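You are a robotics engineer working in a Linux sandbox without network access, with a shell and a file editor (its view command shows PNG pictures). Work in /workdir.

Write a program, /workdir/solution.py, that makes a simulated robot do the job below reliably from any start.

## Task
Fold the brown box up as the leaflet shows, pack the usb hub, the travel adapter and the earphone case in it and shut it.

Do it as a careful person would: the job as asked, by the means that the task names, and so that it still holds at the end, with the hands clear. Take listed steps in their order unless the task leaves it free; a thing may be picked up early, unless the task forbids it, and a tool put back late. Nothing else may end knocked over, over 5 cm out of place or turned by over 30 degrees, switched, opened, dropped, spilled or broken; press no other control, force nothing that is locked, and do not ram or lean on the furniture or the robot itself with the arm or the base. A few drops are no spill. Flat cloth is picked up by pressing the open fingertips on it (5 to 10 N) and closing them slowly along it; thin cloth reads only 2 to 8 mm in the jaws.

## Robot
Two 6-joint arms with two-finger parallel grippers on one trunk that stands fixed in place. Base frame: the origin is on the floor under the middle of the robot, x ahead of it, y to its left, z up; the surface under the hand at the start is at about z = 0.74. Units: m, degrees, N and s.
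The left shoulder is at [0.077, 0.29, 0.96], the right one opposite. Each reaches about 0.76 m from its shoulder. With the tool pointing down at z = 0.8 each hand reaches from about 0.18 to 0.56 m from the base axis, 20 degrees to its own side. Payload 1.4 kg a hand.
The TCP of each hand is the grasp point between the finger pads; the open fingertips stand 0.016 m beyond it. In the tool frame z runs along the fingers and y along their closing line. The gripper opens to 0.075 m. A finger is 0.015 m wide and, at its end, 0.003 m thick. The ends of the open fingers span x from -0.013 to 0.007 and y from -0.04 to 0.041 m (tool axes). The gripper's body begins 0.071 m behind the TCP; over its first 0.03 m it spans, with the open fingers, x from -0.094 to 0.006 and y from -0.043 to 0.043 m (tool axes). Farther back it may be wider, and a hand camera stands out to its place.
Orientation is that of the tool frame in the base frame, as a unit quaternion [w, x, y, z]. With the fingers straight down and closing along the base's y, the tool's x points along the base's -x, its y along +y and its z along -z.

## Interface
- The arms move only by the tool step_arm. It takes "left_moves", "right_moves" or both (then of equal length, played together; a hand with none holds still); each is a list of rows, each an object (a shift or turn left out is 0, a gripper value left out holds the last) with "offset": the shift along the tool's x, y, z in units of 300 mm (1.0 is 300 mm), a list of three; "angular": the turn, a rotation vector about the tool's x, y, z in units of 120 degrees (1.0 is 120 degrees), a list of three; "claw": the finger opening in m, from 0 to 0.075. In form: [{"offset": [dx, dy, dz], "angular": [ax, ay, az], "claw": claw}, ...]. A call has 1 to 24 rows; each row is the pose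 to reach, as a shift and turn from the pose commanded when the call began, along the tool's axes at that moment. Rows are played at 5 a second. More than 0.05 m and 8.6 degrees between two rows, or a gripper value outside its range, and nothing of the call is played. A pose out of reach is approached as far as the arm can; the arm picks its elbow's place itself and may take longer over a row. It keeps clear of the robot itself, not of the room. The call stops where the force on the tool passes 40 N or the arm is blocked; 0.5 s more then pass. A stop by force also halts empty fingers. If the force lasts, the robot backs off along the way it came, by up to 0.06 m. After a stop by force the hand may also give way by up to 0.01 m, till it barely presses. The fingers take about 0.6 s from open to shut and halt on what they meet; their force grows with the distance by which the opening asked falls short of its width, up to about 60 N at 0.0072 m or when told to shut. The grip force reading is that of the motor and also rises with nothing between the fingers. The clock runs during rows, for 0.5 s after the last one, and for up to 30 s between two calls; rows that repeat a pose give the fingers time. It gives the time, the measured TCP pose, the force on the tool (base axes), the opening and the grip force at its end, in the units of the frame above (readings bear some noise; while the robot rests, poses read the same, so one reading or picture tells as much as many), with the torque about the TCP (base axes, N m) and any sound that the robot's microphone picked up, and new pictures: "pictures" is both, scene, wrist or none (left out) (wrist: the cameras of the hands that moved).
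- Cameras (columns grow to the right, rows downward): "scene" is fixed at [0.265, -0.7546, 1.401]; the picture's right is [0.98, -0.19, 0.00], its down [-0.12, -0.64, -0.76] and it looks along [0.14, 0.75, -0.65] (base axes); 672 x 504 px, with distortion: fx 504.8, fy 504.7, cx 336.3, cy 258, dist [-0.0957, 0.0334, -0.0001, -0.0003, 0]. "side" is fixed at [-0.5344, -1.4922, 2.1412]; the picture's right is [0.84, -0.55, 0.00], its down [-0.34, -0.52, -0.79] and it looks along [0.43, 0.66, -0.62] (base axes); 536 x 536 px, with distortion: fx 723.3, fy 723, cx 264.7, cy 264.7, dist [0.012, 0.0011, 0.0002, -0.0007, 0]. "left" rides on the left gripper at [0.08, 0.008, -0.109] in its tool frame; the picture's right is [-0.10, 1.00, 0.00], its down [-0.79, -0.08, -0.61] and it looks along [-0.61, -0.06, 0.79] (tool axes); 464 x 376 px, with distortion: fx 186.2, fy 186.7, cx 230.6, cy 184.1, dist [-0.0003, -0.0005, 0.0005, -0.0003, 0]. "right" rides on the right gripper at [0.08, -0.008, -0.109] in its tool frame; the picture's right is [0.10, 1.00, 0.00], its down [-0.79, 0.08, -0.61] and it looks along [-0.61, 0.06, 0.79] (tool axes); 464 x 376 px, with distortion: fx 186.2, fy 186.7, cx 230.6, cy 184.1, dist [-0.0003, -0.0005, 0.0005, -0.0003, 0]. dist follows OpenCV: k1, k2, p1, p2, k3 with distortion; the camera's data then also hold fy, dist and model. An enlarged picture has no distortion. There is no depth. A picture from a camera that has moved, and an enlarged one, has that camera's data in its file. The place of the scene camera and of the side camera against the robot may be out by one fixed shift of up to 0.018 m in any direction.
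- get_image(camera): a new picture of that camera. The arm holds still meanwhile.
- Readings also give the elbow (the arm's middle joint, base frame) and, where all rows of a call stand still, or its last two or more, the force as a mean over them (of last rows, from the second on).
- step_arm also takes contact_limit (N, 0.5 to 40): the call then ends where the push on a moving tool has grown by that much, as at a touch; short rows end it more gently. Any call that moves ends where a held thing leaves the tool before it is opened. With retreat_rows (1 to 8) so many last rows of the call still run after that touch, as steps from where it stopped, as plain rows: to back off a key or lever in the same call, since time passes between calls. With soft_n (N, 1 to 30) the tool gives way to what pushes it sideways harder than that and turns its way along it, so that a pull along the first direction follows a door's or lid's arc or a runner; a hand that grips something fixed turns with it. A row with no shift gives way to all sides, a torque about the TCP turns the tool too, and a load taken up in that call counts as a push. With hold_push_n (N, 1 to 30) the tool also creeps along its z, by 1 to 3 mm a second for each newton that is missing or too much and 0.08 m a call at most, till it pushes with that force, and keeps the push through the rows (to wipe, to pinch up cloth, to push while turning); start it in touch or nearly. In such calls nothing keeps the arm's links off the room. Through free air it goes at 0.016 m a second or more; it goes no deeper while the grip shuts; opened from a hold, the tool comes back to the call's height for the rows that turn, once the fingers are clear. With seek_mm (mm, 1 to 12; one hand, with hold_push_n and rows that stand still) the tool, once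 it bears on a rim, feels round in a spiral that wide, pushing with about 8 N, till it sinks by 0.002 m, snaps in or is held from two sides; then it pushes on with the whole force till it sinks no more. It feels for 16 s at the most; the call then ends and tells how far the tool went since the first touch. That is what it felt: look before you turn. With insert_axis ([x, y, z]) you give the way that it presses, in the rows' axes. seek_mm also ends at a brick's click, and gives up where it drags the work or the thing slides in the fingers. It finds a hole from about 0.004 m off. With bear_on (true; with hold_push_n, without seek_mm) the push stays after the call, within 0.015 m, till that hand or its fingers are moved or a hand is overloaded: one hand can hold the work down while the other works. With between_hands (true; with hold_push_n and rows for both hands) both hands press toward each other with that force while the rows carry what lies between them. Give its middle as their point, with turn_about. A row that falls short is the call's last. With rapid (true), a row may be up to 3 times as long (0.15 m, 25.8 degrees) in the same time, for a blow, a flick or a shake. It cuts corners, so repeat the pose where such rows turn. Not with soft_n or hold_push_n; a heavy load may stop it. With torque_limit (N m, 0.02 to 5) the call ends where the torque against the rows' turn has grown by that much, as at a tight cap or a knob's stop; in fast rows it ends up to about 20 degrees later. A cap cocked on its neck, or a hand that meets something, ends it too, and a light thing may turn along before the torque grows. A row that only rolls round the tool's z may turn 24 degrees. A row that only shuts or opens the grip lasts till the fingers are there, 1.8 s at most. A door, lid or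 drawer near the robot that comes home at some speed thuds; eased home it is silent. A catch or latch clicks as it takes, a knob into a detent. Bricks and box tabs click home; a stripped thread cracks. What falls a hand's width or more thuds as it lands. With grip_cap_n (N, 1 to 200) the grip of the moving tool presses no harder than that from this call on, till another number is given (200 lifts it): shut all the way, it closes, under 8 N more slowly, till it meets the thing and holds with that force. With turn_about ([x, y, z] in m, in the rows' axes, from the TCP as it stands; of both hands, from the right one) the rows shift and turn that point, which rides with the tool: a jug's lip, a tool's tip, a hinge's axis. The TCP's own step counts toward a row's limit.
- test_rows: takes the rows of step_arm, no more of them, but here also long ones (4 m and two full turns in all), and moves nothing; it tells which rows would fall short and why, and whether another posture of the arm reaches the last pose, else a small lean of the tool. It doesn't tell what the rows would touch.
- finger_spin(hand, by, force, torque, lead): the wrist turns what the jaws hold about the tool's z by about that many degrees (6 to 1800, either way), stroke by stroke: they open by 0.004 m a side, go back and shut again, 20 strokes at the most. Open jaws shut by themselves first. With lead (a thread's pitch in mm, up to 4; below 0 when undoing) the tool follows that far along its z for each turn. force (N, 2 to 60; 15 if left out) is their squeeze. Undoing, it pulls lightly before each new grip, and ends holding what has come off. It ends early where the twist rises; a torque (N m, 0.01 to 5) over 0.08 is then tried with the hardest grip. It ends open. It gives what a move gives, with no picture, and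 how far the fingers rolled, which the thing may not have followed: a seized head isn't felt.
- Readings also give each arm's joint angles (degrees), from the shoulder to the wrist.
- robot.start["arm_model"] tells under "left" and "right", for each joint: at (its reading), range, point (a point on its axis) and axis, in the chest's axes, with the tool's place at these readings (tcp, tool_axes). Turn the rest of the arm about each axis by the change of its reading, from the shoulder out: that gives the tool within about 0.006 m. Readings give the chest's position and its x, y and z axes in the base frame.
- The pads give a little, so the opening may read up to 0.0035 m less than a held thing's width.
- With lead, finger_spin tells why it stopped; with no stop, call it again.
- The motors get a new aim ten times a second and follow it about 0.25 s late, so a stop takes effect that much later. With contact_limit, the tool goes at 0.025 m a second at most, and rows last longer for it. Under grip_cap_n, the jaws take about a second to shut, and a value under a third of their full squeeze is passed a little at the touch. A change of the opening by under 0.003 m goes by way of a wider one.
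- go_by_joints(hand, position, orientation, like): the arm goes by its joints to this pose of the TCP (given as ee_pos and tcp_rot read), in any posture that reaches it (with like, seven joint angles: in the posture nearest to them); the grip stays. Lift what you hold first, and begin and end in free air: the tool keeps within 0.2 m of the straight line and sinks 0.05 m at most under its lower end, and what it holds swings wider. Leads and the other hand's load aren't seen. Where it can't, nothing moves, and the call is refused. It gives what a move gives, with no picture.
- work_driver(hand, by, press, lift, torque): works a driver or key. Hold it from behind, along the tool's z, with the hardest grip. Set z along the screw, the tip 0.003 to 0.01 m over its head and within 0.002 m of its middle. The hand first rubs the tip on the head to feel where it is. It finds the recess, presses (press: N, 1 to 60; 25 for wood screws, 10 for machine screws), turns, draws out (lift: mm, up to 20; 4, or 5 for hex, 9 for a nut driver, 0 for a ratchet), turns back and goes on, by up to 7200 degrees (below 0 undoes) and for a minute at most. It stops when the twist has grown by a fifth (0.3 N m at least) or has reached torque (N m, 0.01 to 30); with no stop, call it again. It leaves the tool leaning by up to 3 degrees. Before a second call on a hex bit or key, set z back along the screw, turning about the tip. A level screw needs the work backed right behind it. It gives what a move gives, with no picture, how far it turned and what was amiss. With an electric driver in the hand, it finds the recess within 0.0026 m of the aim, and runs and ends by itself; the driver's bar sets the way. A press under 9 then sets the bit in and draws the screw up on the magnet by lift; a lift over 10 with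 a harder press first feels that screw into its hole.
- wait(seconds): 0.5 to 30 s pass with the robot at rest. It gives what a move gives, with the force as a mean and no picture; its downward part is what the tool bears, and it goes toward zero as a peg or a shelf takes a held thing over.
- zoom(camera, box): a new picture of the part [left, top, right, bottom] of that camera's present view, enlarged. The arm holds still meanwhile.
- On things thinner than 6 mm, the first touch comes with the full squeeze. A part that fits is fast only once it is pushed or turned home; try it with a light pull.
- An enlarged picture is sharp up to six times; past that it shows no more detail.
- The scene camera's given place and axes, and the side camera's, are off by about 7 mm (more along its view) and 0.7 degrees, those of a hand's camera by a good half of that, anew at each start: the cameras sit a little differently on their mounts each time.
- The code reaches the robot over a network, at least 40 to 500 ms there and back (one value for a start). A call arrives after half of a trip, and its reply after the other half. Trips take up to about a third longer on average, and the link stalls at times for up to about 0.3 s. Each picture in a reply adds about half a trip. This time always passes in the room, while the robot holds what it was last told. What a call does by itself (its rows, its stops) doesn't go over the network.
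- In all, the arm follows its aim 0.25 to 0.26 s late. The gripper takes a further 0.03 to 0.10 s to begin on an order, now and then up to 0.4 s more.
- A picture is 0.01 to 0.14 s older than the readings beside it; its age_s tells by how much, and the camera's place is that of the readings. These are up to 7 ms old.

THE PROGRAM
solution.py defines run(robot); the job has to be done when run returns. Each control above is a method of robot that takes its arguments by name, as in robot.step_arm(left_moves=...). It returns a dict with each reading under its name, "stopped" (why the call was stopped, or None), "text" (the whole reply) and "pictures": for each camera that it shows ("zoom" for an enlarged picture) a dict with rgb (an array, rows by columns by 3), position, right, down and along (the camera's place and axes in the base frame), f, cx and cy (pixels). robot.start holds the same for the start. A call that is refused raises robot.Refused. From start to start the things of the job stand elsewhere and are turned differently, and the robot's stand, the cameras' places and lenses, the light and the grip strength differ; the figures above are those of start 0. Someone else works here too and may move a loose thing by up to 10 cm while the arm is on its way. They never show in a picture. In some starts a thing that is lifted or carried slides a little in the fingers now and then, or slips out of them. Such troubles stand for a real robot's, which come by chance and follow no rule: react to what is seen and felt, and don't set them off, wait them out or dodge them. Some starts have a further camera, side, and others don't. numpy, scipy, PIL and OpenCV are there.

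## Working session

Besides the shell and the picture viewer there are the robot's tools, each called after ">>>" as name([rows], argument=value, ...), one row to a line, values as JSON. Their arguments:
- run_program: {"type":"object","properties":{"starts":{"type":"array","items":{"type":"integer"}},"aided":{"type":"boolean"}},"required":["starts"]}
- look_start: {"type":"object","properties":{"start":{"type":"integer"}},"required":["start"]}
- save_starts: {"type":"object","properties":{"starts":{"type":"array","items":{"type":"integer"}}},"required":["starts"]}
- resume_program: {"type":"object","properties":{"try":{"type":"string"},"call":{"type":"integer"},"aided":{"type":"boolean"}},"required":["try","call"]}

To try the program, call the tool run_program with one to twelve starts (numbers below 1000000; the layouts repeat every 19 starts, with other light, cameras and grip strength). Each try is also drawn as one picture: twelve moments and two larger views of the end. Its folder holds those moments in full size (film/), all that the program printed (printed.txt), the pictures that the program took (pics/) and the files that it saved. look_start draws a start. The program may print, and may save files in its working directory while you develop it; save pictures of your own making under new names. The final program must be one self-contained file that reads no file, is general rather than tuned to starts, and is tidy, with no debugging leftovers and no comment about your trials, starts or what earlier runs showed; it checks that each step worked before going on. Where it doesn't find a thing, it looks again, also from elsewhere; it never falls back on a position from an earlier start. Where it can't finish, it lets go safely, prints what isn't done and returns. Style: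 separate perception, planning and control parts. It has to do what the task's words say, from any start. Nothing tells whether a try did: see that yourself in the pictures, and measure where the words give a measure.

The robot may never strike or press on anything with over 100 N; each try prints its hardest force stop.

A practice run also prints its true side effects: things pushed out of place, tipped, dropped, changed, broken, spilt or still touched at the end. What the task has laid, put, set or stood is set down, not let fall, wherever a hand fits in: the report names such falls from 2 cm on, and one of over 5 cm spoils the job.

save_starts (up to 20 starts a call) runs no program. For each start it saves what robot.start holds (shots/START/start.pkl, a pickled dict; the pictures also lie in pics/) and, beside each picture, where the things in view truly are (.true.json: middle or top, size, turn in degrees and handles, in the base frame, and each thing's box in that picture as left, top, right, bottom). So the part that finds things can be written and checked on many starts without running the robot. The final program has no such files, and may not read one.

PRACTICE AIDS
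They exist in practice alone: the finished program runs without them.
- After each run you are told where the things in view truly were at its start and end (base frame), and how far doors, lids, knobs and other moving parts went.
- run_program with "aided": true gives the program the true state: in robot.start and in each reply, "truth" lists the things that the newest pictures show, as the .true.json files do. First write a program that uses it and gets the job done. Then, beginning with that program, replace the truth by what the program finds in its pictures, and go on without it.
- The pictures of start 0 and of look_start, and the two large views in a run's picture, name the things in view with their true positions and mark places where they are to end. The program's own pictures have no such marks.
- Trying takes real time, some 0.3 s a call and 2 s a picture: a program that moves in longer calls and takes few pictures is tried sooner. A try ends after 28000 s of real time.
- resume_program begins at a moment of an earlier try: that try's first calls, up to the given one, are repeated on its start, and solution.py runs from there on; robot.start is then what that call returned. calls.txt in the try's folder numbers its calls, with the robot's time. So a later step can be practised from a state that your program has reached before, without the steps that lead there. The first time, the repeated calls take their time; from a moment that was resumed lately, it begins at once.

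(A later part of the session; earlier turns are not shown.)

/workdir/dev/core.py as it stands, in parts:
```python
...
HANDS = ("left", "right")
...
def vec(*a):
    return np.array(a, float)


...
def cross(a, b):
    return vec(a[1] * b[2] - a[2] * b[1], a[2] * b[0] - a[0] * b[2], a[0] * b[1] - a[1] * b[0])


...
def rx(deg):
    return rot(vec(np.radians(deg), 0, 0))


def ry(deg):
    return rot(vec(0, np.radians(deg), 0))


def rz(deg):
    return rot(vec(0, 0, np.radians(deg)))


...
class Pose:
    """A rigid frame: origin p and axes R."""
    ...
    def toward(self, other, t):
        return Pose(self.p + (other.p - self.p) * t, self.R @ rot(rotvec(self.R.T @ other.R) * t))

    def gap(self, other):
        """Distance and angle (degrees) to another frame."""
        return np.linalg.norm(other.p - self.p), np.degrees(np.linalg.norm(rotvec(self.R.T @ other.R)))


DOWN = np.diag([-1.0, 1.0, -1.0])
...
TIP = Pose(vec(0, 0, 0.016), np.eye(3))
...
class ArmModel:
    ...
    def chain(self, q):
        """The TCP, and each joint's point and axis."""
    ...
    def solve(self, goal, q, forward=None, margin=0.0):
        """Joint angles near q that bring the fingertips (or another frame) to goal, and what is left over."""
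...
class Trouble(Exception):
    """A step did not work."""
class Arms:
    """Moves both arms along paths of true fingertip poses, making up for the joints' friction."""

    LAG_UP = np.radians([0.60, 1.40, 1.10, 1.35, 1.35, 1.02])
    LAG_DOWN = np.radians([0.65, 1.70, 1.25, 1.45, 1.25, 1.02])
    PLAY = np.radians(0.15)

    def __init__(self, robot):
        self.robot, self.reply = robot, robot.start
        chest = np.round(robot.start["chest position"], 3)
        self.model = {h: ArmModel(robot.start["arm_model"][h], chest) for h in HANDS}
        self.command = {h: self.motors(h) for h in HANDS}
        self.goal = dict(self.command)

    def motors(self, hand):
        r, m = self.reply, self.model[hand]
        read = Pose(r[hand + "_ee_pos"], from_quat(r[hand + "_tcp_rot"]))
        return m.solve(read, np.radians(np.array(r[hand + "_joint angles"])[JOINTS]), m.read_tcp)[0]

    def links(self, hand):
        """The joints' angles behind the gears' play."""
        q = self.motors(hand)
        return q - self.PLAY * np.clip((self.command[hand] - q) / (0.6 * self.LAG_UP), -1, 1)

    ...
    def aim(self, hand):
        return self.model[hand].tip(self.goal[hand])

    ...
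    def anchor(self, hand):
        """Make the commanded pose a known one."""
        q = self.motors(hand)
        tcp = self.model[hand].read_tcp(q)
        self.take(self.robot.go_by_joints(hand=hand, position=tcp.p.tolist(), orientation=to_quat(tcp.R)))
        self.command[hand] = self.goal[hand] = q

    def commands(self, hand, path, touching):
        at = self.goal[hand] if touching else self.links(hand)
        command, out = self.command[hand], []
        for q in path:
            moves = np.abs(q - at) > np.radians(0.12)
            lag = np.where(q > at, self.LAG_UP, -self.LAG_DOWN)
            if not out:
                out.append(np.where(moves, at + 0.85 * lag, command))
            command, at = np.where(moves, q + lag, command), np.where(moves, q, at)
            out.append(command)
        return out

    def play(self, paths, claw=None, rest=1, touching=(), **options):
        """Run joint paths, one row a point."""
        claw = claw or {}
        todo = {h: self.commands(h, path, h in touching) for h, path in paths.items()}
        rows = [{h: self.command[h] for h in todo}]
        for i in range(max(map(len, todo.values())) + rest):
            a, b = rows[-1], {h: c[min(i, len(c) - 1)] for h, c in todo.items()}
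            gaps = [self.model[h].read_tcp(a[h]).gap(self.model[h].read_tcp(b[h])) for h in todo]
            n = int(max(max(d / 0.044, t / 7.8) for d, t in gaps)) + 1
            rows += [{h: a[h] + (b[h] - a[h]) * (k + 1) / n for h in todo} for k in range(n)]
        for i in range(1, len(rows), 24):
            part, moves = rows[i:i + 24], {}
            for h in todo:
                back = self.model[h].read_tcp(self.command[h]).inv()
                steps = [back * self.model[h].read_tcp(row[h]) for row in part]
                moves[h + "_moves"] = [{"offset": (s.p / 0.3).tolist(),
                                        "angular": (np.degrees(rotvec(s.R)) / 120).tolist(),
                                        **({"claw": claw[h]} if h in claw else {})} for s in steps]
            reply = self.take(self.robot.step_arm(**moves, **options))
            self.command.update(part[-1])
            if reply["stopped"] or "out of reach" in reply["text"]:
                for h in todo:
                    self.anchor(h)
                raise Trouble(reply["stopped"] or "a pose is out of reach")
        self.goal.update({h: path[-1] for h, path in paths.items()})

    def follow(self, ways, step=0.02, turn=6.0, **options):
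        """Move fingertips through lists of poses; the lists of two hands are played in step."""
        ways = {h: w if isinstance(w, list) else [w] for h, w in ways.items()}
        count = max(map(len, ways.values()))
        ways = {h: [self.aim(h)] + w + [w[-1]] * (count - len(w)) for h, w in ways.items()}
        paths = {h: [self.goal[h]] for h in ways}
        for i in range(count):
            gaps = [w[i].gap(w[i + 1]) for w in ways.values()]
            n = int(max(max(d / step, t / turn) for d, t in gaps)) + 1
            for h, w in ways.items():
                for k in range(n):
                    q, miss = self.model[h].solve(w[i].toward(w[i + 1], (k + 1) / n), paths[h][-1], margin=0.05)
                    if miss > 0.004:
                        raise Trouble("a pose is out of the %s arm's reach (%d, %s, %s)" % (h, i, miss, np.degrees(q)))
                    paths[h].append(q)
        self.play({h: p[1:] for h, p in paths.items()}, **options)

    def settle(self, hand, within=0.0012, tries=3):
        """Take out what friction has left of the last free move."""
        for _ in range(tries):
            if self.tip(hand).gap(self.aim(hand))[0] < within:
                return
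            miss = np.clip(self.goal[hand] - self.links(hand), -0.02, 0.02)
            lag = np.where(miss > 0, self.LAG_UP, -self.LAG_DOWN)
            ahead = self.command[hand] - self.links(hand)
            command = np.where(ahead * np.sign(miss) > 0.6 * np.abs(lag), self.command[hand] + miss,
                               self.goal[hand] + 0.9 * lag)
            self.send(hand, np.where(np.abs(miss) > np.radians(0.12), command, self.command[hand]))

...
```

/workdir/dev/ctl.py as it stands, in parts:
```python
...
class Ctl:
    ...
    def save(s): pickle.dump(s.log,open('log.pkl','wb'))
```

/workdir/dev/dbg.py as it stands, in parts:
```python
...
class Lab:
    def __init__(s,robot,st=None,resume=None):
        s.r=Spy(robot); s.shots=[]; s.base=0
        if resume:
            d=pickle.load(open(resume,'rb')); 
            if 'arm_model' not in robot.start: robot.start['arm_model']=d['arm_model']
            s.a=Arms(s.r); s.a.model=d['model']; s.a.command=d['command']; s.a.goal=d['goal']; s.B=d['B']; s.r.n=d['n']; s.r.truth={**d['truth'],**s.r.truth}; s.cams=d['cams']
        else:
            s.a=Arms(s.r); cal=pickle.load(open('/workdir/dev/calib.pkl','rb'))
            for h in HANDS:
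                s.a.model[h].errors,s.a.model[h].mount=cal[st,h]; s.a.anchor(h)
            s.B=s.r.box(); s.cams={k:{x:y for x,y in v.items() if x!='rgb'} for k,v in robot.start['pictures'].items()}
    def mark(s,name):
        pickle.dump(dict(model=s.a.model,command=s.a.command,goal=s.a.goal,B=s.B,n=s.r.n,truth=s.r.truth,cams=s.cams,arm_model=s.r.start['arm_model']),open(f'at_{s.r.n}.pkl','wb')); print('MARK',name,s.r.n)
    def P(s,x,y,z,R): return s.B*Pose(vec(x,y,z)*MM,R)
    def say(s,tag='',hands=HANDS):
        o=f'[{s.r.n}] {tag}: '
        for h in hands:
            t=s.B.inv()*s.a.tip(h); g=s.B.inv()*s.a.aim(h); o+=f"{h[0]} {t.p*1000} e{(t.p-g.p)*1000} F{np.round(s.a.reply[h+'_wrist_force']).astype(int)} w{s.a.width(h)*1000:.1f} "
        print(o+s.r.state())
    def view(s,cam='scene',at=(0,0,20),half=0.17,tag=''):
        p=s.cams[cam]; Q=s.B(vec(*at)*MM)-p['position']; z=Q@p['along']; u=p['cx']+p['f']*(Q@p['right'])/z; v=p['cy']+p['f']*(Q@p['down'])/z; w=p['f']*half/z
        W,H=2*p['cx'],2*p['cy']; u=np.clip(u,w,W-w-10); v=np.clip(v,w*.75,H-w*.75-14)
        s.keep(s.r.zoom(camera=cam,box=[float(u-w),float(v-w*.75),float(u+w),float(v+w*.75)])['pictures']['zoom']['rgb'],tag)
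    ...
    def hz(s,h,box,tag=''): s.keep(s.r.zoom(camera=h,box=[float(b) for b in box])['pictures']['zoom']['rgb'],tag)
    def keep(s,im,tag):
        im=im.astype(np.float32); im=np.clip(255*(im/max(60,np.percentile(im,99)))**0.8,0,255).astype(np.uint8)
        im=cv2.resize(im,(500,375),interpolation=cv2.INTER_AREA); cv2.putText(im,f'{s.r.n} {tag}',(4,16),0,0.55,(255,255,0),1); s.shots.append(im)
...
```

>>> run_program(starts=[0], aided=true)

```text
start 0: the program ran to its end; ended at 13 s after 7 calls; force stops 1, the hardest at 40 N; side effects: none; picture: runs/019_start0/film.png
truly, at the start (base frame, m): brown box middle [0.357, -0.037, 0.741], turned 174.0 degrees; usb hub middle [0.577, 0.141, 0.749], turned -31.0 degrees; brown box inside top [0.357, -0.039, 0.743], turned 174.0 degrees; travel adapter middle [0.551, -0.027, 0.754], turned 99.0 degrees; earphone case middle [0.551, -0.166, 0.752], turned 84.0 degrees; brown box right front ear middle [0.262, 0.085, 0.741], turned to -0.0 degrees (shut 90.0, open 0.0); brown box back wall middle [0.346, -0.149, 0.741], turned to -0.0 degrees (shut 90.0, open 0.0); brown box inner wall middle [0.374, 0.131, 0.741], turned to -0.0 degrees (shut 90.0, open 0.0); brown box wall top middle [0.371, 0.103, 0.741], turned to -0.0 degrees (shut 90.0, open 0.0); brown box right back ear middle [0.239, -0.138, 0.741], turned to 0.0 degrees (shut 90.0, open 0.0); brown box front wall middle [0.368, 0.074, 0.741], turned to -0.0 degrees (shut 90.0, open 0.0); brown box lid middle [0.335, -0.256, 0.741], turned to 0.0 degrees (shut 90.0, open 0.0); brown box right lid wing middle [0.238, -0.249, 0.741], turned to 0.0 degrees (shut 90.0, open 0.0); brown box right side middle [0.25, -0.027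, 0.741], turned to -0.0 degrees (shut 90.0, open 0.0); brown box left back ear middle [0.452, -0.159, 0.741], turned to 0.0 degrees (shut 90.0, open 0.0); brown box left lid wing middle [0.431, -0.269, 0.741], turned to 0.0 degrees (shut 90.0, open 0.0)
truly, at the end (base frame, m): brown box middle [0.363, -0.028, 0.741], turned 174.0 degrees; usb hub middle [0.577, 0.141, 0.749], turned -31.0 degrees; brown box inside top [0.362, -0.029, 0.743], turned 174.0 degrees; travel adapter middle [0.551, -0.027, 0.754], turned 99.0 degrees; earphone case middle [0.551, -0.166, 0.752], turned 84.0 degrees; brown box left side middle [0.469, -0.039, 0.742], turned to 0.1 degrees (shut 90.0, open 0.0); brown box right side middle [0.256, -0.016, 0.742], turned to 0.2 degrees (shut 90.0, open 0.0); brown box left front ear middle [0.481, 0.073, 0.742], turned to 0.1 degrees (shut 90.0, open 0.0); brown box right front ear middle [0.268, 0.095, 0.742], turned to 0.0 degrees (shut 90.0, open 0.0); brown box right back ear middle [0.245, -0.128, 0.742], turned to 0.2 degrees (shut 90.0, open 0.0); brown box front wall middle [0.374, 0.084, 0.742], turned to 0.0 degrees (shut 90.0, open 0.0); brown box back wall middle [0.351, -0.139, 0.742], turned to 0.0 degrees (shut 90.0, open 0.0); brown box left back ear middle [0.458, -0.15, 0.742], turned to 0.1 degrees (shut 90.0, open 0.0); brown box wall top middle [0.377, 0.113, 0.742], turned to 0.0 degrees (shut 90.0, open 0.0); brown box inner wall middle [0.38, 0.141, 0.742], turned to -0.0 degrees (shut 90.0, open 0.0); brown box lid middle [0.34, -0.246, 0.742], turned to -0.0 degrees (shut 90.0, open 0.0)
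truly, parts that move: brown box right front ear turns from 90 (shut) to 0 (open) degrees: -0 at the start, -0 to -0 on the way, 0 at the end; brown box back wall turns from 90 (shut) to 0 (open) degrees: -0 at the start, -0 to -0 on the way, 0 at the end; brown box inner wall turns from 90 (shut) to 0 (open) degrees: -0 at the start, -0 to -0 on the way, -0 at the end; brown box wall top turns from 90 (shut) to 0 (open) degrees: -0 at the start, -0 to -0 on the way, 0 at the end; brown box right back ear turns from 90 (shut) to 0 (open) degrees: 0 at the start, 0 to 0.2 on the way, 0.2 at the end; brown box front wall turns from 90 (shut) to 0 (open) degrees: -0 at the start, -0 to -0 on the way, 0 at the end; brown box lid turns from 90 (shut) to 0 (open) degrees: 0 at the start, 0 to 0 on the way, -0 at the end; brown box right lid wing turns from 90 (shut) to 0 (open) degrees: 0 at the start, 0 to 0 on the way, 0 at the end
[[-0.   1.  -0.1]
 [ 0.9 -0.1 -0.5]
 [-0.5 -0.1 -0.9]]
[3] : l [105.9  67.4  98.9] e[ 1.1 -0.   1.4] F[-4  1  0] w75.0 r [-57.5 -42.5  87.1] e[-2.5 -2.5 -2.9] F[0 0 2] w0.0 box [0.357, -0.037, 0.741] -6 tilt 0 
[4] : l [103.3  16.4  20.1] e[-1.6 -1.   0.6] F[-2  3  1] w75.0 r [-56.4  10.8  11.9] e[-1.4  0.8 -0.1] F[-2  0  1] w0.0 box [0.357, -0.037, 0.741] -6 tilt 0 
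  MSG 5 stopped in row 8 (right hand): the force on the tool passed its limit at 40 N (the readings are from after the stop); the commanded pose is now the measured one
         ~^^^^^^^^^^^
  File "/workdir/dev/exp.py", line 13, in run
    a.follow({'right':P(-55,10,-22,RH),'left':F(142,20,-4)},step=0.006); say('down'); L.view()
    ~~~~~~~~^^^^^^^^^^^^^^^^^^^^^^^^^^^^^^^^^^^^^^^^^^^^^^^^^^^^^^^^^^^
  File "/workdir/dev/core.py", line 282, in follow
    self.play({h: p[1:] for h, p in paths.items()}, **options)
    ~~~~~~~~~^^^^^^^^^^^^^^^^^^^^^^^^^^^^^^^^^^^^^^^^^^^^^^^^^
  File "/workdir/dev/core.py", line 264, in play
    raise Trouble(reply["stopped"] or "a pose is out of reach")
core.Trouble: stopped in row 8 (right hand): the force on the tool passed its limit at 40 N (the readings are from after the stop); the commanded pose is now the measured one
```

View /workdir/pics/last.png

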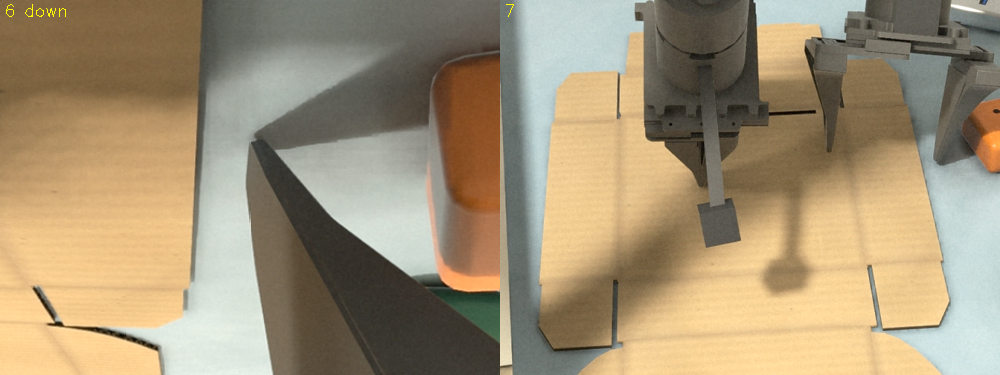

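```bash
cd /workdir/dev; cat > exp.py <<'E'
from dbg import *
@guarded
def run(robot,keep):
    L=Lab(robot,0); keep.append(L); a=L.a; P=L.P; D=[]
    def rec():
        h='right'; q=a.motors(h); tcp,p,ax=a.model[h].chain(q); F=np.array(a.reply[h+'_wrist_force']); T=np.array(a.reply[h+'_torque'])
        tau=np.cross(ax,tcp.p-p)@F+ax@T; D.append((a.command[h]-q,tau)); print(np.degrees(D[-1][0]),np.round(tau,2).tolist(),F)
    a.follow({'left':P(0,250,150,DOWN)})
    for R,x in ((rx(28)@rz(110)@DOWN,-55),(rx(45)@DOWN,0),(ry(20)@DOWN,0)):
        a.follow({'right':P(x,-30,40,R)},claw={'right':0}); rec()
        for d in ((0,0,8),(0,0,-3),(0,0,-8),(0,0,-13),(6,0,-13),(0,8,-13),(-6,0,-10),(0,0,-3),(0,0,30)):
            a.follow({'right':P(x+d[0],-30+d[1],d[2],R)},step=0.006,touching=('right',),rest=3); rec()
    D=np.array(D); pickle.dump(D,open('/workdir/dev/k.pkl','wb'))
    for j in range(6): print(j,np.polyfit(D[:,0,j],D[:,1,j],1))
E
```

```text
(no output)
```

>>> run_program(starts=[0], aided=true)

```text
start 0: the program ran to its end; ended at 70 s after 33 calls; force stops 0; side effects: none; picture: runs/020_start0/film.png
truly, at the start (base frame, m): brown box middle [0.357, -0.037, 0.741], turned 174.0 degrees; usb hub middle [0.577, 0.141, 0.749], turned -31.0 degrees; brown box inside top [0.357, -0.039, 0.743], turned 174.0 degrees; travel adapter middle [0.551, -0.027, 0.754], turned 99.0 degrees; earphone case middle [0.551, -0.166, 0.752], turned 84.0 degrees; brown box right front ear middle [0.262, 0.085, 0.741], turned to -0.0 degrees (shut 90.0, open 0.0); brown box back wall middle [0.346, -0.149, 0.741], turned to -0.0 degrees (shut 90.0, open 0.0); brown box inner wall middle [0.374, 0.131, 0.741], turned to -0.0 degrees (shut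 90.0, open 0.0); brown box wall top middle [0.371, 0.103, 0.741], turned to -0.0 degrees (shut 90.0, open 0.0); brown box right back ear middle [0.239, -0.138, 0.741], turned to 0.0 degrees (shut 90.0, open 0.0); brown box front wall middle [0.368, 0.074, 0.741], turned to -0.0 degrees (shut 90.0, open 0.0); brown box lid middle [0.335, -0.256, 0.741], turned to 0.0 degrees (shut 90.0, open 0.0); brown box right lid wing middle [0.238, -0.249, 0.741], turned to 0.0 degrees (shut 90.0, open 0.0); brown box right side middle [0.25, -0.027, 0.741], turned to -0.0 degrees (shut 90.0, open 0.0); brown box left back ear middle [0.452, -0.159, 0.741], turned to 0.0 degrees (shut 90.0, open 0.0); brown box left lid wing middle [0.431, -0.269, 0.741], turned to 0.0 degrees (shut 90.0, open 0.0)
truly, at the end (base frame, m): brown box middle [0.368, -0.022, 0.741], turned 174.0 degrees; usb hub middle [0.577, 0.141, 0.749], turned -31.0 degrees; brown box inside top [0.368, -0.024, 0.743], turned 174.0 degrees; travel adapter middle [0.551, -0.027, 0.754], turned 99.0 degrees; earphone case middle [0.551, -0.166, 0.752], turned 84.0 degrees; brown box back wall middle [0.356, -0.134, 0.741], turned to 0.0 degrees (shut 90.0, open 0.0); brown box right side middle [0.262, -0.01, 0.742], turned to 0.1 degrees (shut 90.0, open 0.0); brown box left side middle [0.475, -0.034, 0.742], turned to 0.0 degrees (shut 90.0, open 0.0); brown box right back ear middle [0.25, -0.122, 0.742], turned to 0.2 degrees (shut 90.0, open 0.0); brown box left back ear middle [0.463, -0.145, 0.742], turned to 0.1 degrees (shut 90.0, open 0.0); brown box front wall middle [0.381, 0.09, 0.742], turned to 0.0 degrees (shut 90.0, open 0.0); brown box lid middle [0.345, -0.24, 0.741], turned to -0.0 degrees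 (shut 90.0, open 0.0); brown box inner wall middle [0.387, 0.147, 0.742], turned to -0.0 degrees (shut 90.0, open 0.0); brown box wall top middle [0.384, 0.118, 0.742], turned to -0.0 degrees (shut 90.0, open 0.0); brown box right front ear middle [0.274, 0.101, 0.742], turned to -0.0 degrees (shut 90.0, open 0.0); brown box left front ear middle [0.487, 0.078, 0.742], turned to 0.0 degrees (shut 90.0, open 0.0)
truly, parts that move: brown box right front ear turns from 90 (shut) to 0 (open) degrees: -0 at the start, -0 to -0 on the way, -0 at the end; brown box back wall turns from 90 (shut) to 0 (open) degrees: -0 at the start, -0 to 0.1 on the way, 0 at the end; brown box inner wall turns from 90 (shut) to 0 (open) degrees: -0 at the start, -0 to -0 on the way, -0 at the end; brown box wall top turns from 90 (shut) to 0 (open) degrees: -0 at the start, -0 to -0 on the way, -0 at the end; brown box right back ear turns from 90 (shut) to 0 (open) degrees: 0 at the start, 0 to 0.2 on the way, 0.2 at the end; brown box front wall turns from 90 (shut) to 0 (open) degrees: -0 at the start, -0 to -0 on the way, 0 at the end; brown box lid turns from 90 (shut) to 0 (open) degrees: 0 at the start, -0.1 to 0 on the way, -0 at the end; brown box right lid wing turns from 90 (shut) to 0 (open) degrees: 0 at the start, 0 to 0 on the way, 0 at the end
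.11, 0.08] [-3.  -3.9 14.5]
[ 0.2  4.1  1.  -4.5 -1.1 -0.6] [-0.65, -5.13, -1.05, 0.39, -0.02, 0.11] [-4.1 -7.1 22. ]
[ 0.2  5.1  1.1 -5.5 -1.1 -0.7] [-0.38, -6.46, -1.33, 0.45, -0.28, 0.18] [-6.1 -7.9 27.6]
[-0.3  4.3 -0.5 -2.   0.7 -1.2] [0.14, -4.91, -0.45, 0.63, -0.57, 0.25] [-6.8 -6.2 21.3]
[ 0.6  4.  -0.3 -3.1  0.9  0.3] [-0.66, -4.56, -0.95, 0.2, 0.02, 0.01] [-3.3 -6.5 18.3]
[-0.3 -0.   1.5  0.8  1.1 -0.7] [0.6, -1.48, -1.16, -0.48, -0.38, 0.02] [-0.9  1.7  4.3]
[-0.6 -0.9 -0.6  2.4 -1.  -0.9] [0.48, 0.1, 0.19, 0.07, -0.23, 0.06] [-1.3  0.8 -0.2]
[-0.3 -1.5 -1.1  1.4 -0.8 -0.7] [0.05, 0.48, 0.32, 0.06, 0.01, 0.04] [-0.1  0.3 -1.7]
[-0.5  1.   0.6 -1.4 -1.2  1.3] [0.05, -0.16, -0.02, 0.04, -0.08, 0.03] [-0.2  0.   0.7]
[-0.4  1.1  0.9 -1.8 -1.   1.1] [-0.25, -0.2, -0.11, 0.01, 0.05, 0.03] [ 0.3 -0.6  0.7]
[-0.2  1.2 -0.2 -1.2  0.2  0.7] [0.46, -0.19, 0.34, 0.22, -0.34, 0.06] [-1.5  0.3  1.5]
[-0.2  1.9 -0.3 -0.8  0.6  0.2] [0.42, -0.66, 0.14, 0.15, -0.49, 0.1] [-1.6  0.2  2.9]
[-0.3  2.3 -0.2 -0.9  1.6  0.1] [0.05, -1.35, -0.11, 0.09, -0.68, 0.14] [-1.5 -1.   5.1]
[-0.5  2.1 -0.2  1.8  2.  -1.7] [0.39, -1.39, -0.09, 0.1, -0.78, 0.2] [-2.   0.   5.2]
[ 0.3 -0.4  0.9 -0.3  4.3 -0.1] [0.0, -1.19, -0.76, -0.24, -0.47, 0.15] [0.6 0.4 3.2]
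[-0.4 -0.9  1.2 -0.1  1.8 -1.6] [0.08, -0.94, -0.85, -0.28, -0.24, 0.17] [1.1 1.3 2.2]
[-0.5 -1.6 -0.8  1.4  1.2 -1. ] [-0.03, 0.37, 0.4, 0.12, 0.07, -0.04] [-0.7 -0.5 -0.8]
[-0.4 -1.7  0.5  1.5  1.1 -0.8] [-0.18, 0.29, -0.17, -0.15, 0.2, -0.03] [ 1.1  0.2 -1.5]
[ 0.3  1.9 -1.7  1.9  1.2  1. ] [-0.02, 0.15, 0.78, 0.67, 0.09, -0.11] [-2.4 -2.   0.8]
[ 0.2  1.2  0.8 -1.4  1.1  0.7] [-0.05, -0.48, -0.36, -0.04, -0.06, -0.01] [0.7 0.3 1. ]
[ 0.2  2.   1.1 -2.4  1.1  0.7] [-0.18, -1.98, -0.88, 0.36, -0.23, -0.03] [ 0.8 -0.1  5.2]
[ 0.2  2.6  1.1 -2.9  1.1  0.6] [-0.11, -2.83, -1.27, 0.5, -0.39, -0.01] [1.  0.3 7.4]
[ 0.2  3.2  1.  -3.4  1.2  0.5] [-0.18, -3.75, -1.62, 0.71, -0.46, 0.03] [1.1 0.2 9.9]
[-1.   2.6 -0.6 -2.3  1.4 -0.9] [0.87, -1.37, 0.46, 1.37, -0.57, 0.01] [-4.1 -0.2  5.9]
[ 1.  -0.3  1.6 -4.9 -1.3  1.5] [-1.31, -2.44, -1.59, -0.05, 0.16, -0.01] [ 4.2 -1.1  5.3]
[-0.   0.2  1.1 -2.4 -0.8 -0.7] [-0.41, -1.75, -1.41, -0.32, -0.13, 0.11] [2.8 1.  3.3]
[-0.3  2.2 -0.8  1.6  1.7 -0.8] [0.36, -0.51, 0.35, 0.65, -0.23, -0.07] [-2.2 -0.6  2.5]
[-0.2 -2.6 -0.3  0.8  1.1 -0.6] [-0.08, 0.69, 0.26, -0.21, 0.12, -0.01] [ 0.  -0.2 -2. ]
0 [-44.3  -0.1]
1 [-43.3  -0.6]
2 [-37.   -0.2]
3 [-2.6  0.1]
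4 [-5.3 -0.2]
5 [-2.4  0. ]
```

```bash
cd /workdir; cat runs/020_start0/printed.txt
```

```text
[ 0.4  1.1  0.6 -1.5 -1.3 -1.1] [-0.01, -0.24, 0.08, 0.14, 0.0, 0.01] [-0.6 -0.7  1.3]
[ 0.2  1.   0.6 -1.3 -1.1 -0.6] [-0.15, -0.29, -0.02, 0.06, 0.07, 0.01] [-0.1 -0.7  1.4]
[ 0.2  3.1  0.8 -3.4 -1.2 -0.7] [-0.19, -3.43, -0.83, 0.19, -0.11, 0.08] [-3.  -3.9 14.5]
[ 0.2  4.1  1.  -4.5 -1.1 -0.6] [-0.65, -5.13, -1.05, 0.39, -0.02, 0.11] [-4.1 -7.1 22. ]
[ 0.2  5.1  1.1 -5.5 -1.1 -0.7] [-0.38, -6.46, -1.33, 0.45, -0.28, 0.18] [-6.1 -7.9 27.6]
[-0.3  4.3 -0.5 -2.   0.7 -1.2] [0.14, -4.91, -0.45, 0.63, -0.57, 0.25] [-6.8 -6.2 21.3]
[ 0.6  4.  -0.3 -3.1  0.9  0.3] [-0.66, -4.56, -0.95, 0.2, 0.02, 0.01] [-3.3 -6.5 18.3]
[-0.3 -0.   1.5  0.8  1.1 -0.7] [0.6, -1.48, -1.16, -0.48, -0.38, 0.02] [-0.9  1.7  4.3]
[-0.6 -0.9 -0.6  2.4 -1.  -0.9] [0.48, 0.1, 0.19, 0.07, -0.23, 0.06] [-1.3  0.8 -0.2]
[-0.3 -1.5 -1.1  1.4 -0.8 -0.7] [0.05, 0.48, 0.32, 0.06, 0.01, 0.04] [-0.1  0.3 -1.7]
[-0.5  1.   0.6 -1.4 -1.2  1.3] [0.05, -0.16, -0.02, 0.04, -0.08, 0.03] [-0.2  0.   0.7]
[-0.4  1.1  0.9 -1.8 -1.   1.1] [-0.25, -0.2, -0.11, 0.01, 0.05, 0.03] [ 0.3 -0.6  0.7]
[-0.2  1.2 -0.2 -1.2  0.2  0.7] [0.46, -0.19, 0.34, 0.22, -0.34, 0.06] [-1.5  0.3  1.5]
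[-0.2  1.9 -0.3 -0.8  0.6  0.2] [0.42, -0.66, 0.14, 0.15, -0.49, 0.1] [-1.6  0.2  2.9]
[-0.3  2.3 -0.2 -0.9  1.6  0.1] [0.05, -1.35, -0.11, 0.09, -0.68, 0.14] [-1.5 -1.   5.1]
[-0.5  2.1 -0.2  1.8  2.  -1.7] [0.39, -1.39, -0.09, 0.1, -0.78, 0.2] [-2.   0.   5.2]
[ 0.3 -0.4  0.9 -0.3  4.3 -0.1] [0.0, -1.19, -0.76, -0.24, -0.47, 0.15] [0.6 0.4 3.2]
[-0.4 -0.9  1.2 -0.1  1.8 -1.6] [0.08, -0.94, -0.85, -0.28, -0.24, 0.17] [1.1 1.3 2.2]
[-0.5 -1.6 -0.8  1.4  1.2 -1. ] [-0.03, 0.37, 0.4, 0.12, 0.07, -0.04] [-0.7 -0.5 -0.8]
[-0.4 -1.7  0.5  1.5  1.1 -0.8] [-0.18, 0.29, -0.17, -0.15, 0.2, -0.03] [ 1.1  0.2 -1.5]
[ 0.3  1.9 -1.7  1.9  1.2  1. ] [-0.02, 0.15, 0.78, 0.67, 0.09, -0.11] [-2.4 -2.   0.8]
[ 0.2  1.2  0.8 -1.4  1.1  0.7] [-0.05, -0.48, -0.36, -0.04, -0.06, -0.01] [0.7 0.3 1. ]
[ 0.2  2.   1.1 -2.4  1.1  0.7] [-0.18, -1.98, -0.88, 0.36, -0.23, -0.03] [ 0.8 -0.1  5.2]
[ 0.2  2.6  1.1 -2.9  1.1  0.6] [-0.11, -2.83, -1.27, 0.5, -0.39, -0.01] [1.  0.3 7.4]
[ 0.2  3.2  1.  -3.4  1.2  0.5] [-0.18, -3.75, -1.62, 0.71, -0.46, 0.03] [1.1 0.2 9.9]
[-1.   2.6 -0.6 -2.3  1.4 -0.9] [0.87, -1.37, 0.46, 1.37, -0.57, 0.01] [-4.1 -0.2  5.9]
[ 1.  -0.3  1.6 -4.9 -1.3  1.5] [-1.31, -2.44, -1.59, -0.05, 0.16, -0.01] [ 4.2 -1.1  5.3]
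[-0.   0.2  1.1 -2.4 -0.8 -0.7] [-0.41, -1.75, -1.41, -0.32, -0.13, 0.11] [2.8 1.  3.3]
[-0.3  2.2 -0.8  1.6  1.7 -0.8] [0.36, -0.51, 0.35, 0.65, -0.23, -0.07] [-2.2 -0.6  2.5]
[-0.2 -2.6 -0.3  0.8  1.1 -0.6] [-0.08, 0.69, 0.26, -0.21, 0.12, -0.01] [ 0.  -0.2 -2. ]
0 [-44.3  -0.1]
1 [-43.3  -0.6]
2 [-37.   -0.2]
3 [-2.6  0.1]
4 [-5.3 -0.2]
5 [-2.4  0. ]
```

```bash
cd /workdir/dev; python3 - <<'E'
s=open('core.py').read()
s=s.replace("""    PLAY = np.radians(0.15)
""","""    PLAY = np.radians(0.15)
    STIFFNESS = vec(80, 80, 80, 10, 10, 10)
""")
s=s.replace("""        self.goal = dict(self.command)
""","""        self.goal = dict(self.command)
        self.force = {h: np.zeros(3) for h in HANDS}
""")
s=s.replace("""        self.command[hand] = self.goal[hand] = q

    def commands(self, hand, path, touching):
        at = self.goal[hand] if touching else self.links(hand)
        command, out = self.command[hand], []
        for q in path:
""","""        self.command[hand] = self.goal[hand] = q
        self.force[hand] = np.zeros(3)

    def strain(self, hand, q, force):
        \"\"\"How far the command has to lead the joints for the fingertips to exert this force.\"\"\"
        tcp, points, axes = self.model[hand].chain(q)
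        return np.cross(axes, tcp(TIP.p) - points) @ force / self.STIFFNESS

    def commands(self, hand, path, forces, touching):
        at = self.goal[hand] if touching else self.links(hand)
        load = self.strain(hand, self.goal[hand], self.force[hand])
        command, out = self.command[hand] - load, []
        for q, force in zip(path, forces):
""")
s=s.replace("""                out.append(np.where(moves, at + 0.85 * lag, command))
""","""                out.append(np.where(moves, at + 0.85 * lag, command) + load)
""")
s=s.replace("""            out.append(command)
        return out

    def play(self, paths, claw=None, rest=1, touching=(), **options):""","""            out.append(command + self.strain(hand, q, force))
        return out

    def play(self, paths, forces, claw=None, rest=1, touching=(), **options):""")
s=s.replace("self.commands(h, path, h in touching) for","self.commands(h, path, forces[h], h in touching or self.force[h].any()) for")
s=s.replace("""        self.goal.update({h: path[-1] for h, path in paths.items()})
""","""        for h in paths:
            self.goal[h], self.force[h] = paths[h][-1], forces[h][-1]
""")
old=s[s.index("    def follow("):s.index("    def settle(")]
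new='''    def follow(self, ways, step=0.02, turn=6.0, **options):
        """Move fingertips through lists of poses, each alone or with the force to exert there.

        The lists of two hands are played in step."""
        ways = {h: [p if isinstance(p, tuple) else (p, np.zeros(3)) for p in (w if isinstance(w, list) else [w])]
                for h, w in ways.items()}
        count = max(map(len, ways.values()))
        ways = {h: [(self.aim(h), self.force[h])] + w + [w[-1]] * (count - len(w)) for h, w in ways.items()}
        paths, forces = {h: [self.goal[h]] for h in ways}, {h: [] for h in ways}
        for i in range(count):
            legs = {h: w[i] + w[i + 1] for h, w in ways.items()}
            n = 1 + int(max(max(a.gap(b)[0] / step, a.gap(b)[1] / turn, np.linalg.norm(g - f) / 3)
                            for a, f, b, g in legs.values()))
            for h, (a, f, b, g) in legs.items():
                for t in np.arange(1, n + 1) / n:
                    q, miss = self.model[h].solve(a.toward(b, t), paths[h][-1], margin=0.05)
                    if miss > 0.004:
                        raise Trouble("a pose is out of the %s arm's reach (%d, %s, %s)" % (h, i, miss, np.degrees(q)))
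                    paths[h].append(q)
                    forces[h].append(f + (g - f) * t)
        self.play({h: p[1:] for h, p in paths.items()}, forces, **options)

'''
s=s.replace(old,new)
open('core.py','w').write(s)
s=open('dbg.py').read()
s=s.replace("s.a.goal=d['goal'];","s.a.goal=d['goal']; s.a.force=d['force'];").replace("goal=s.a.goal,","goal=s.a.goal,force=s.a.force,")
s=s.replace("    def say(s","    def N(s,x,y,z): return s.B.R@vec(x,y,z)\n    def say(s")
s=s.replace("""        box=[]
""","""        box=[]
        Image.new('RGB',(20,20)).save('/workdir/pics/last.png')
""")
open('dbg.py','w').write(s)
E
cat > exp.py <<'E'
from dbg import *
@guarded
def run(robot,keep):
    L=Lab(robot,0); keep.append(L); a=L.a
    RH=rx(28)@rz(110)@DOWN
    RS=rx(-30)@ry(8)@rz(-90)@DOWN
    P=L.P;N=L.N
    def F(x,y,z): return P(x,y,z,RS)*Pose(vec(-0.006,-0.0375,0),np.eye(3))
    def say(t): L.hz('left',(220,130,340,220),t); L.say(t)
    a.follow({'right':P(-55,-40,90,RH),'left':F(142,70,90)},claw={'left':0.075,'right':0}); L.say()
    a.follow({'right':P(-55,10,12,RH),'left':F(142,20,12)}); L.say()
    a.follow({'right':[P(-55,10,2,RH),(P(-55,10,2,RH),N(0,0,-18))],'left':[F(142,20,0),(F(142,20,0),N(0,0,-2))]},step=0.006); say('down'); L.view()
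    L.mark('down')
    a.follow({'left':[(F(131,20,0),N(-1,0,-2)),(F(131,20,0),N(-6,0,-2))]},step=0.006); say('push')
    for t in np.radians((6,12,20,30)):
        a.follow({'left':(F(81.5+50*np.cos(t),20,50*np.sin(t)),N(-6*np.cos(t),0,1-6*np.sin(t)))},step=0.004); say('up')
    L.view()
    L.mark('end')
E
```

```text
(no output)
```

>>> run_program(starts=[0], aided=true)

```text
start 0: the program ran to its end; ended at 21 s after 18 calls; force stops 0; side effects: kit box is still touched; kit box left side is still touched; picture: runs/021_start0/film.png
truly, at the start (base frame, m): brown box middle [0.357, -0.037, 0.741], turned 174.0 degrees; usb hub middle [0.577, 0.141, 0.749], turned -31.0 degrees; brown box inside top [0.357, -0.039, 0.743], turned 174.0 degrees; travel adapter middle [0.551, -0.027, 0.754], turned 99.0 degrees; earphone case middle [0.551, -0.166, 0.752], turned 84.0 degrees; brown box right front ear middle [0.262, 0.085, 0.741], turned to -0.0 degrees (shut 90.0, open 0.0); brown box back wall middle [0.346, -0.149, 0.741], turned to -0.0 degrees (shut 90.0, open 0.0); brown box inner wall middle [0.374, 0.131, 0.741], turned to -0.0 degrees (shut 90.0, open 0.0); brown box wall top middle [0.371, 0.103, 0.741], turned to -0.0 degrees (shut 90.0, open 0.0); brown box right back ear middle [0.239, -0.138, 0.741], turned to 0.0 degrees (shut 90.0, open 0.0); brown box front wall middle [0.368, 0.074, 0.741], turned to -0.0 degrees (shut 90.0, open 0.0); brown box lid middle [0.335, -0.256, 0.741], turned to 0.0 degrees (shut 90.0, open 0.0); brown box right lid wing middle [0.238, -0.249, 0.741], turned to 0.0 degrees (shut 90.0, open 0.0); brown box right side middle [0.25, -0.027, 0.741], turned to -0.0 degrees (shut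 90.0, open 0.0); brown box left back ear middle [0.452, -0.159, 0.741], turned to 0.0 degrees (shut 90.0, open 0.0); brown box left lid wing middle [0.431, -0.269, 0.741], turned to 0.0 degrees (shut 90.0, open 0.0)
truly, at the end (base frame, m): brown box middle [0.357, -0.037, 0.741], turned 174.0 degrees; usb hub middle [0.577, 0.141, 0.749], turned -31.0 degrees; brown box inside top [0.357, -0.039, 0.743], turned 174.0 degrees; travel adapter middle [0.551, -0.027, 0.754], turned 99.0 degrees; earphone case middle [0.551, -0.166, 0.752], turned 84.0 degrees; brown box right side middle [0.25, -0.027, 0.741], turned to 0.1 degrees (shut 90.0, open 0.0); brown box left side middle [0.464, -0.048, 0.742], turned to 0.0 degrees (shut 90.0, open 0.0); brown box front wall middle [0.368, 0.074, 0.742], turned to 0.0 degrees (shut 90.0, open 0.0); brown box left front ear middle [0.475, 0.064, 0.742], turned to 0.0 degrees (shut 90.0, open 0.0); brown box wall top middle [0.371, 0.103, 0.742], turned to -0.0 degrees (shut 90.0, open 0.0); brown box right back ear middle [0.239, -0.138, 0.742], turned to 0.1 degrees (shut 90.0, open 0.0); brown box right front ear middle [0.262, 0.085, 0.742], turned to 0.0 degrees (shut 90.0, open 0.0); brown box back wall middle [0.346, -0.149, 0.741], turned to 0.1 degrees (shut 90.0, open 0.0); brown box inner wall middle [0.374, 0.131, 0.742], turned to -0.0 degrees (shut 90.0, open 0.0); brown box left back ear middle [0.452, -0.159, 0.742], turned to 0.1 degrees (shut 90.0, open 0.0); brown box right lid wing middle [0.238, -0.249, 0.741], turned to 0.0 degrees (shut 90.0, open 0.0)
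truly, parts that move: brown box right front ear turns from 90 (shut) to 0 (open) degrees: -0 at the start, -0 to -0 on the way, 0 at the end; brown box back wall turns from 90 (shut) to 0 (open) degrees: -0 at the start, -0 to 0.1 on the way, 0.1 at the end; brown box inner wall turns from 90 (shut) to 0 (open) degrees: -0 at the start, -0 to -0 on the way, -0 at the end; brown box wall top turns from 90 (shut) to 0 (open) degrees: -0 at the start, -0 to -0 on the way, -0 at the end; brown box right back ear turns from 90 (shut) to 0 (open) degrees: 0 at the start, 0 to 0.1 on the way, 0.1 at the end; brown box front wall turns from 90 (shut) to 0 (open) degrees: -0 at the start, -0 to -0 on the way, 0 at the end; brown box lid turns from 90 (shut) to 0 (open) degrees: 0 at the start, 0 to 0 on the way, 0 at the end; brown box right lid wing turns from 90 (shut) to 0 (open) degrees: 0 at the start, 0 to 0 on the way, 0 at the end
[3] : l [105.9  67.4  98.9] e[ 1.1 -0.   1.4] F[-4  1  0] w75.0 r [-57.5 -42.5  87.1] e[-2.5 -2.5 -2.9] F[0 0 2] w0.0 box [0.357, -0.037, 0.741] -6 tilt 0 
[4] : l [103.3  16.4  20.1] e[-1.6 -1.   0.6] F[-2  3  1] w75.0 r [-56.4  10.8  11.9] e[-1.4  0.8 -0.1] F[-2  0  1] w0.0 box [0.357, -0.037, 0.741] -6 tilt 0 
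[6] down: l [104.8  19.5   6.7] e[-0.   2.1 -0.9] F[-1  0  6] w75.0 r [-62.7   4.9   0.3] e[-7.7 -5.1 -1.7] F[-1  0 25] w0.0 box [0.357, -0.037, 0.741] -6 tilt 0 
MARK down 7
[9] push: l [95.  18.8  6.8] e[ 1.1  1.4 -0.7] F[6 0 4] w75.0 r [-62.7   4.9   0.3] e[-7.7 -5.1 -1.7] F[-2 -1 26] w0.0 box [0.357, -0.037, 0.741] -6 tilt 0 
[11] up: l [70.7 21.6 11.4] e[-23.4   4.2  -1.3] F[2 0 0] w75.0 r [-62.7   4.9   0.4] e[-7.8 -5.1 -1.6] F[-1  0 26] w0.0 box [0.357, -0.037, 0.741] -6 tilt 0 
[13] up: l [60.3 23.8 12.9] e[-32.9   6.4  -5.1] F[ 1 -1  0] w75.0 r [-62.7   4.9   0.3] e[-7.7 -5.1 -1.7] F[-1  0 24] w0.0 box [0.357, -0.037, 0.741] -6 tilt 0 
[15] up: l [54.5 26.1 14.5] e[-36.9   8.7 -10.1] F[ 4 -2  1] w75.0 r [-62.8   5.    0.3] e[-7.8 -5.  -1.7] F[-1 -1 26] w0.0 box [0.357, -0.037, 0.741] -6 tilt 0 
[17] up: l [48.6 27.7 15.4] e[-39.   10.3 -17.1] F[ 4 -1  0] w75.0 r [-62.8   4.9   0.3] e[-7.8 -5.1 -1.7] F[-2 -1 26] w0.0 box [0.357, -0.037, 0.741] -6 tilt 0 
MARK end 18
```

View /workdir/pics/last.png

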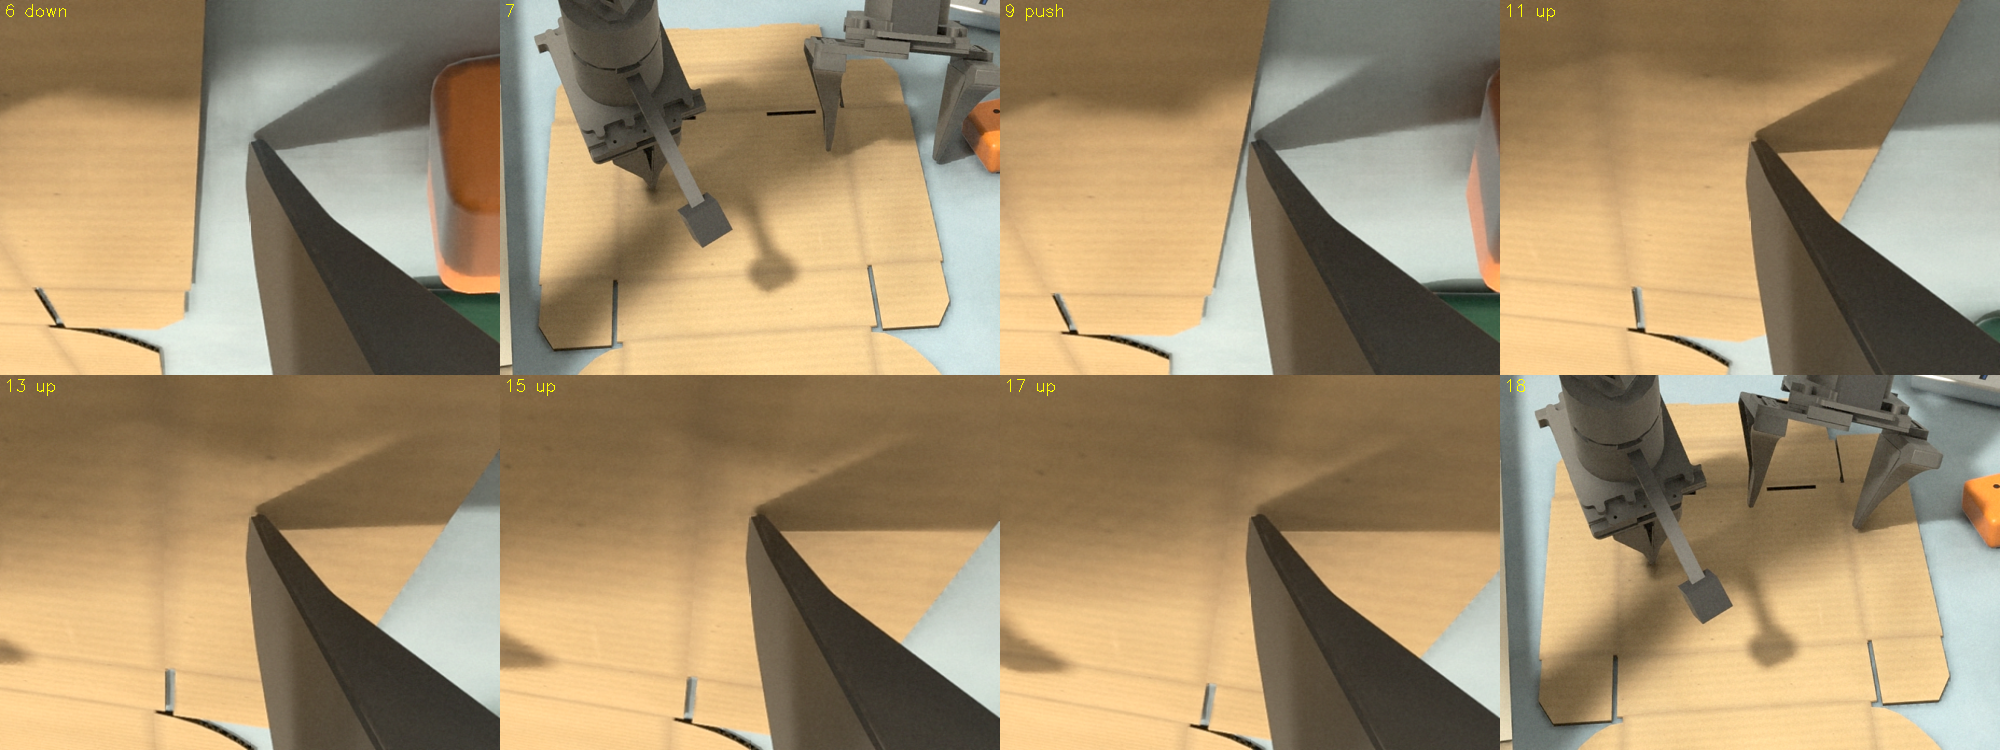

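```bash
cd /workdir/dev; cat > exp.py <<'E'
from dbg import *
@guarded
def run(robot,keep):
    L=Lab(robot,resume='/workdir/runs/021_start0/at_7.pkl'); keep.append(L); a=L.a
    RS=rx(-30)@ry(8)@rz(-90)@DOWN
    P=L.P;N=L.N
    def F(x,y,z): return P(x,y,z,RS)*Pose(vec(-0.006,-0.0375,0),np.eye(3))
    def say(t): L.hz('left',(240,140,300,185),t); L.say(t,('left',))
    a.follow({'left':[(F(140,20,-1),N(0,0,0)),(F(128,20,-1),N(-1,0,0))]},step=0.004); say('slide')
    a.follow({'left':[(F(130,20,-1),N(-4,0,-0.5))]},step=0.006); say('push')
    a.follow({'left':[(F(130,20,-1),N(-8,0,-0.5))]},step=0.006); say('push')
    for t in np.radians((2,5,8,12,20,30)):
        a.follow({'left':(F(80+50*np.cos(t),20,50*np.sin(t)-1),N(-8*np.cos(t),0,0.5-8*np.sin(t)))},step=0.004); say('up')
    L.view()
    L.mark('end')
E
```

```text
(no output)
```

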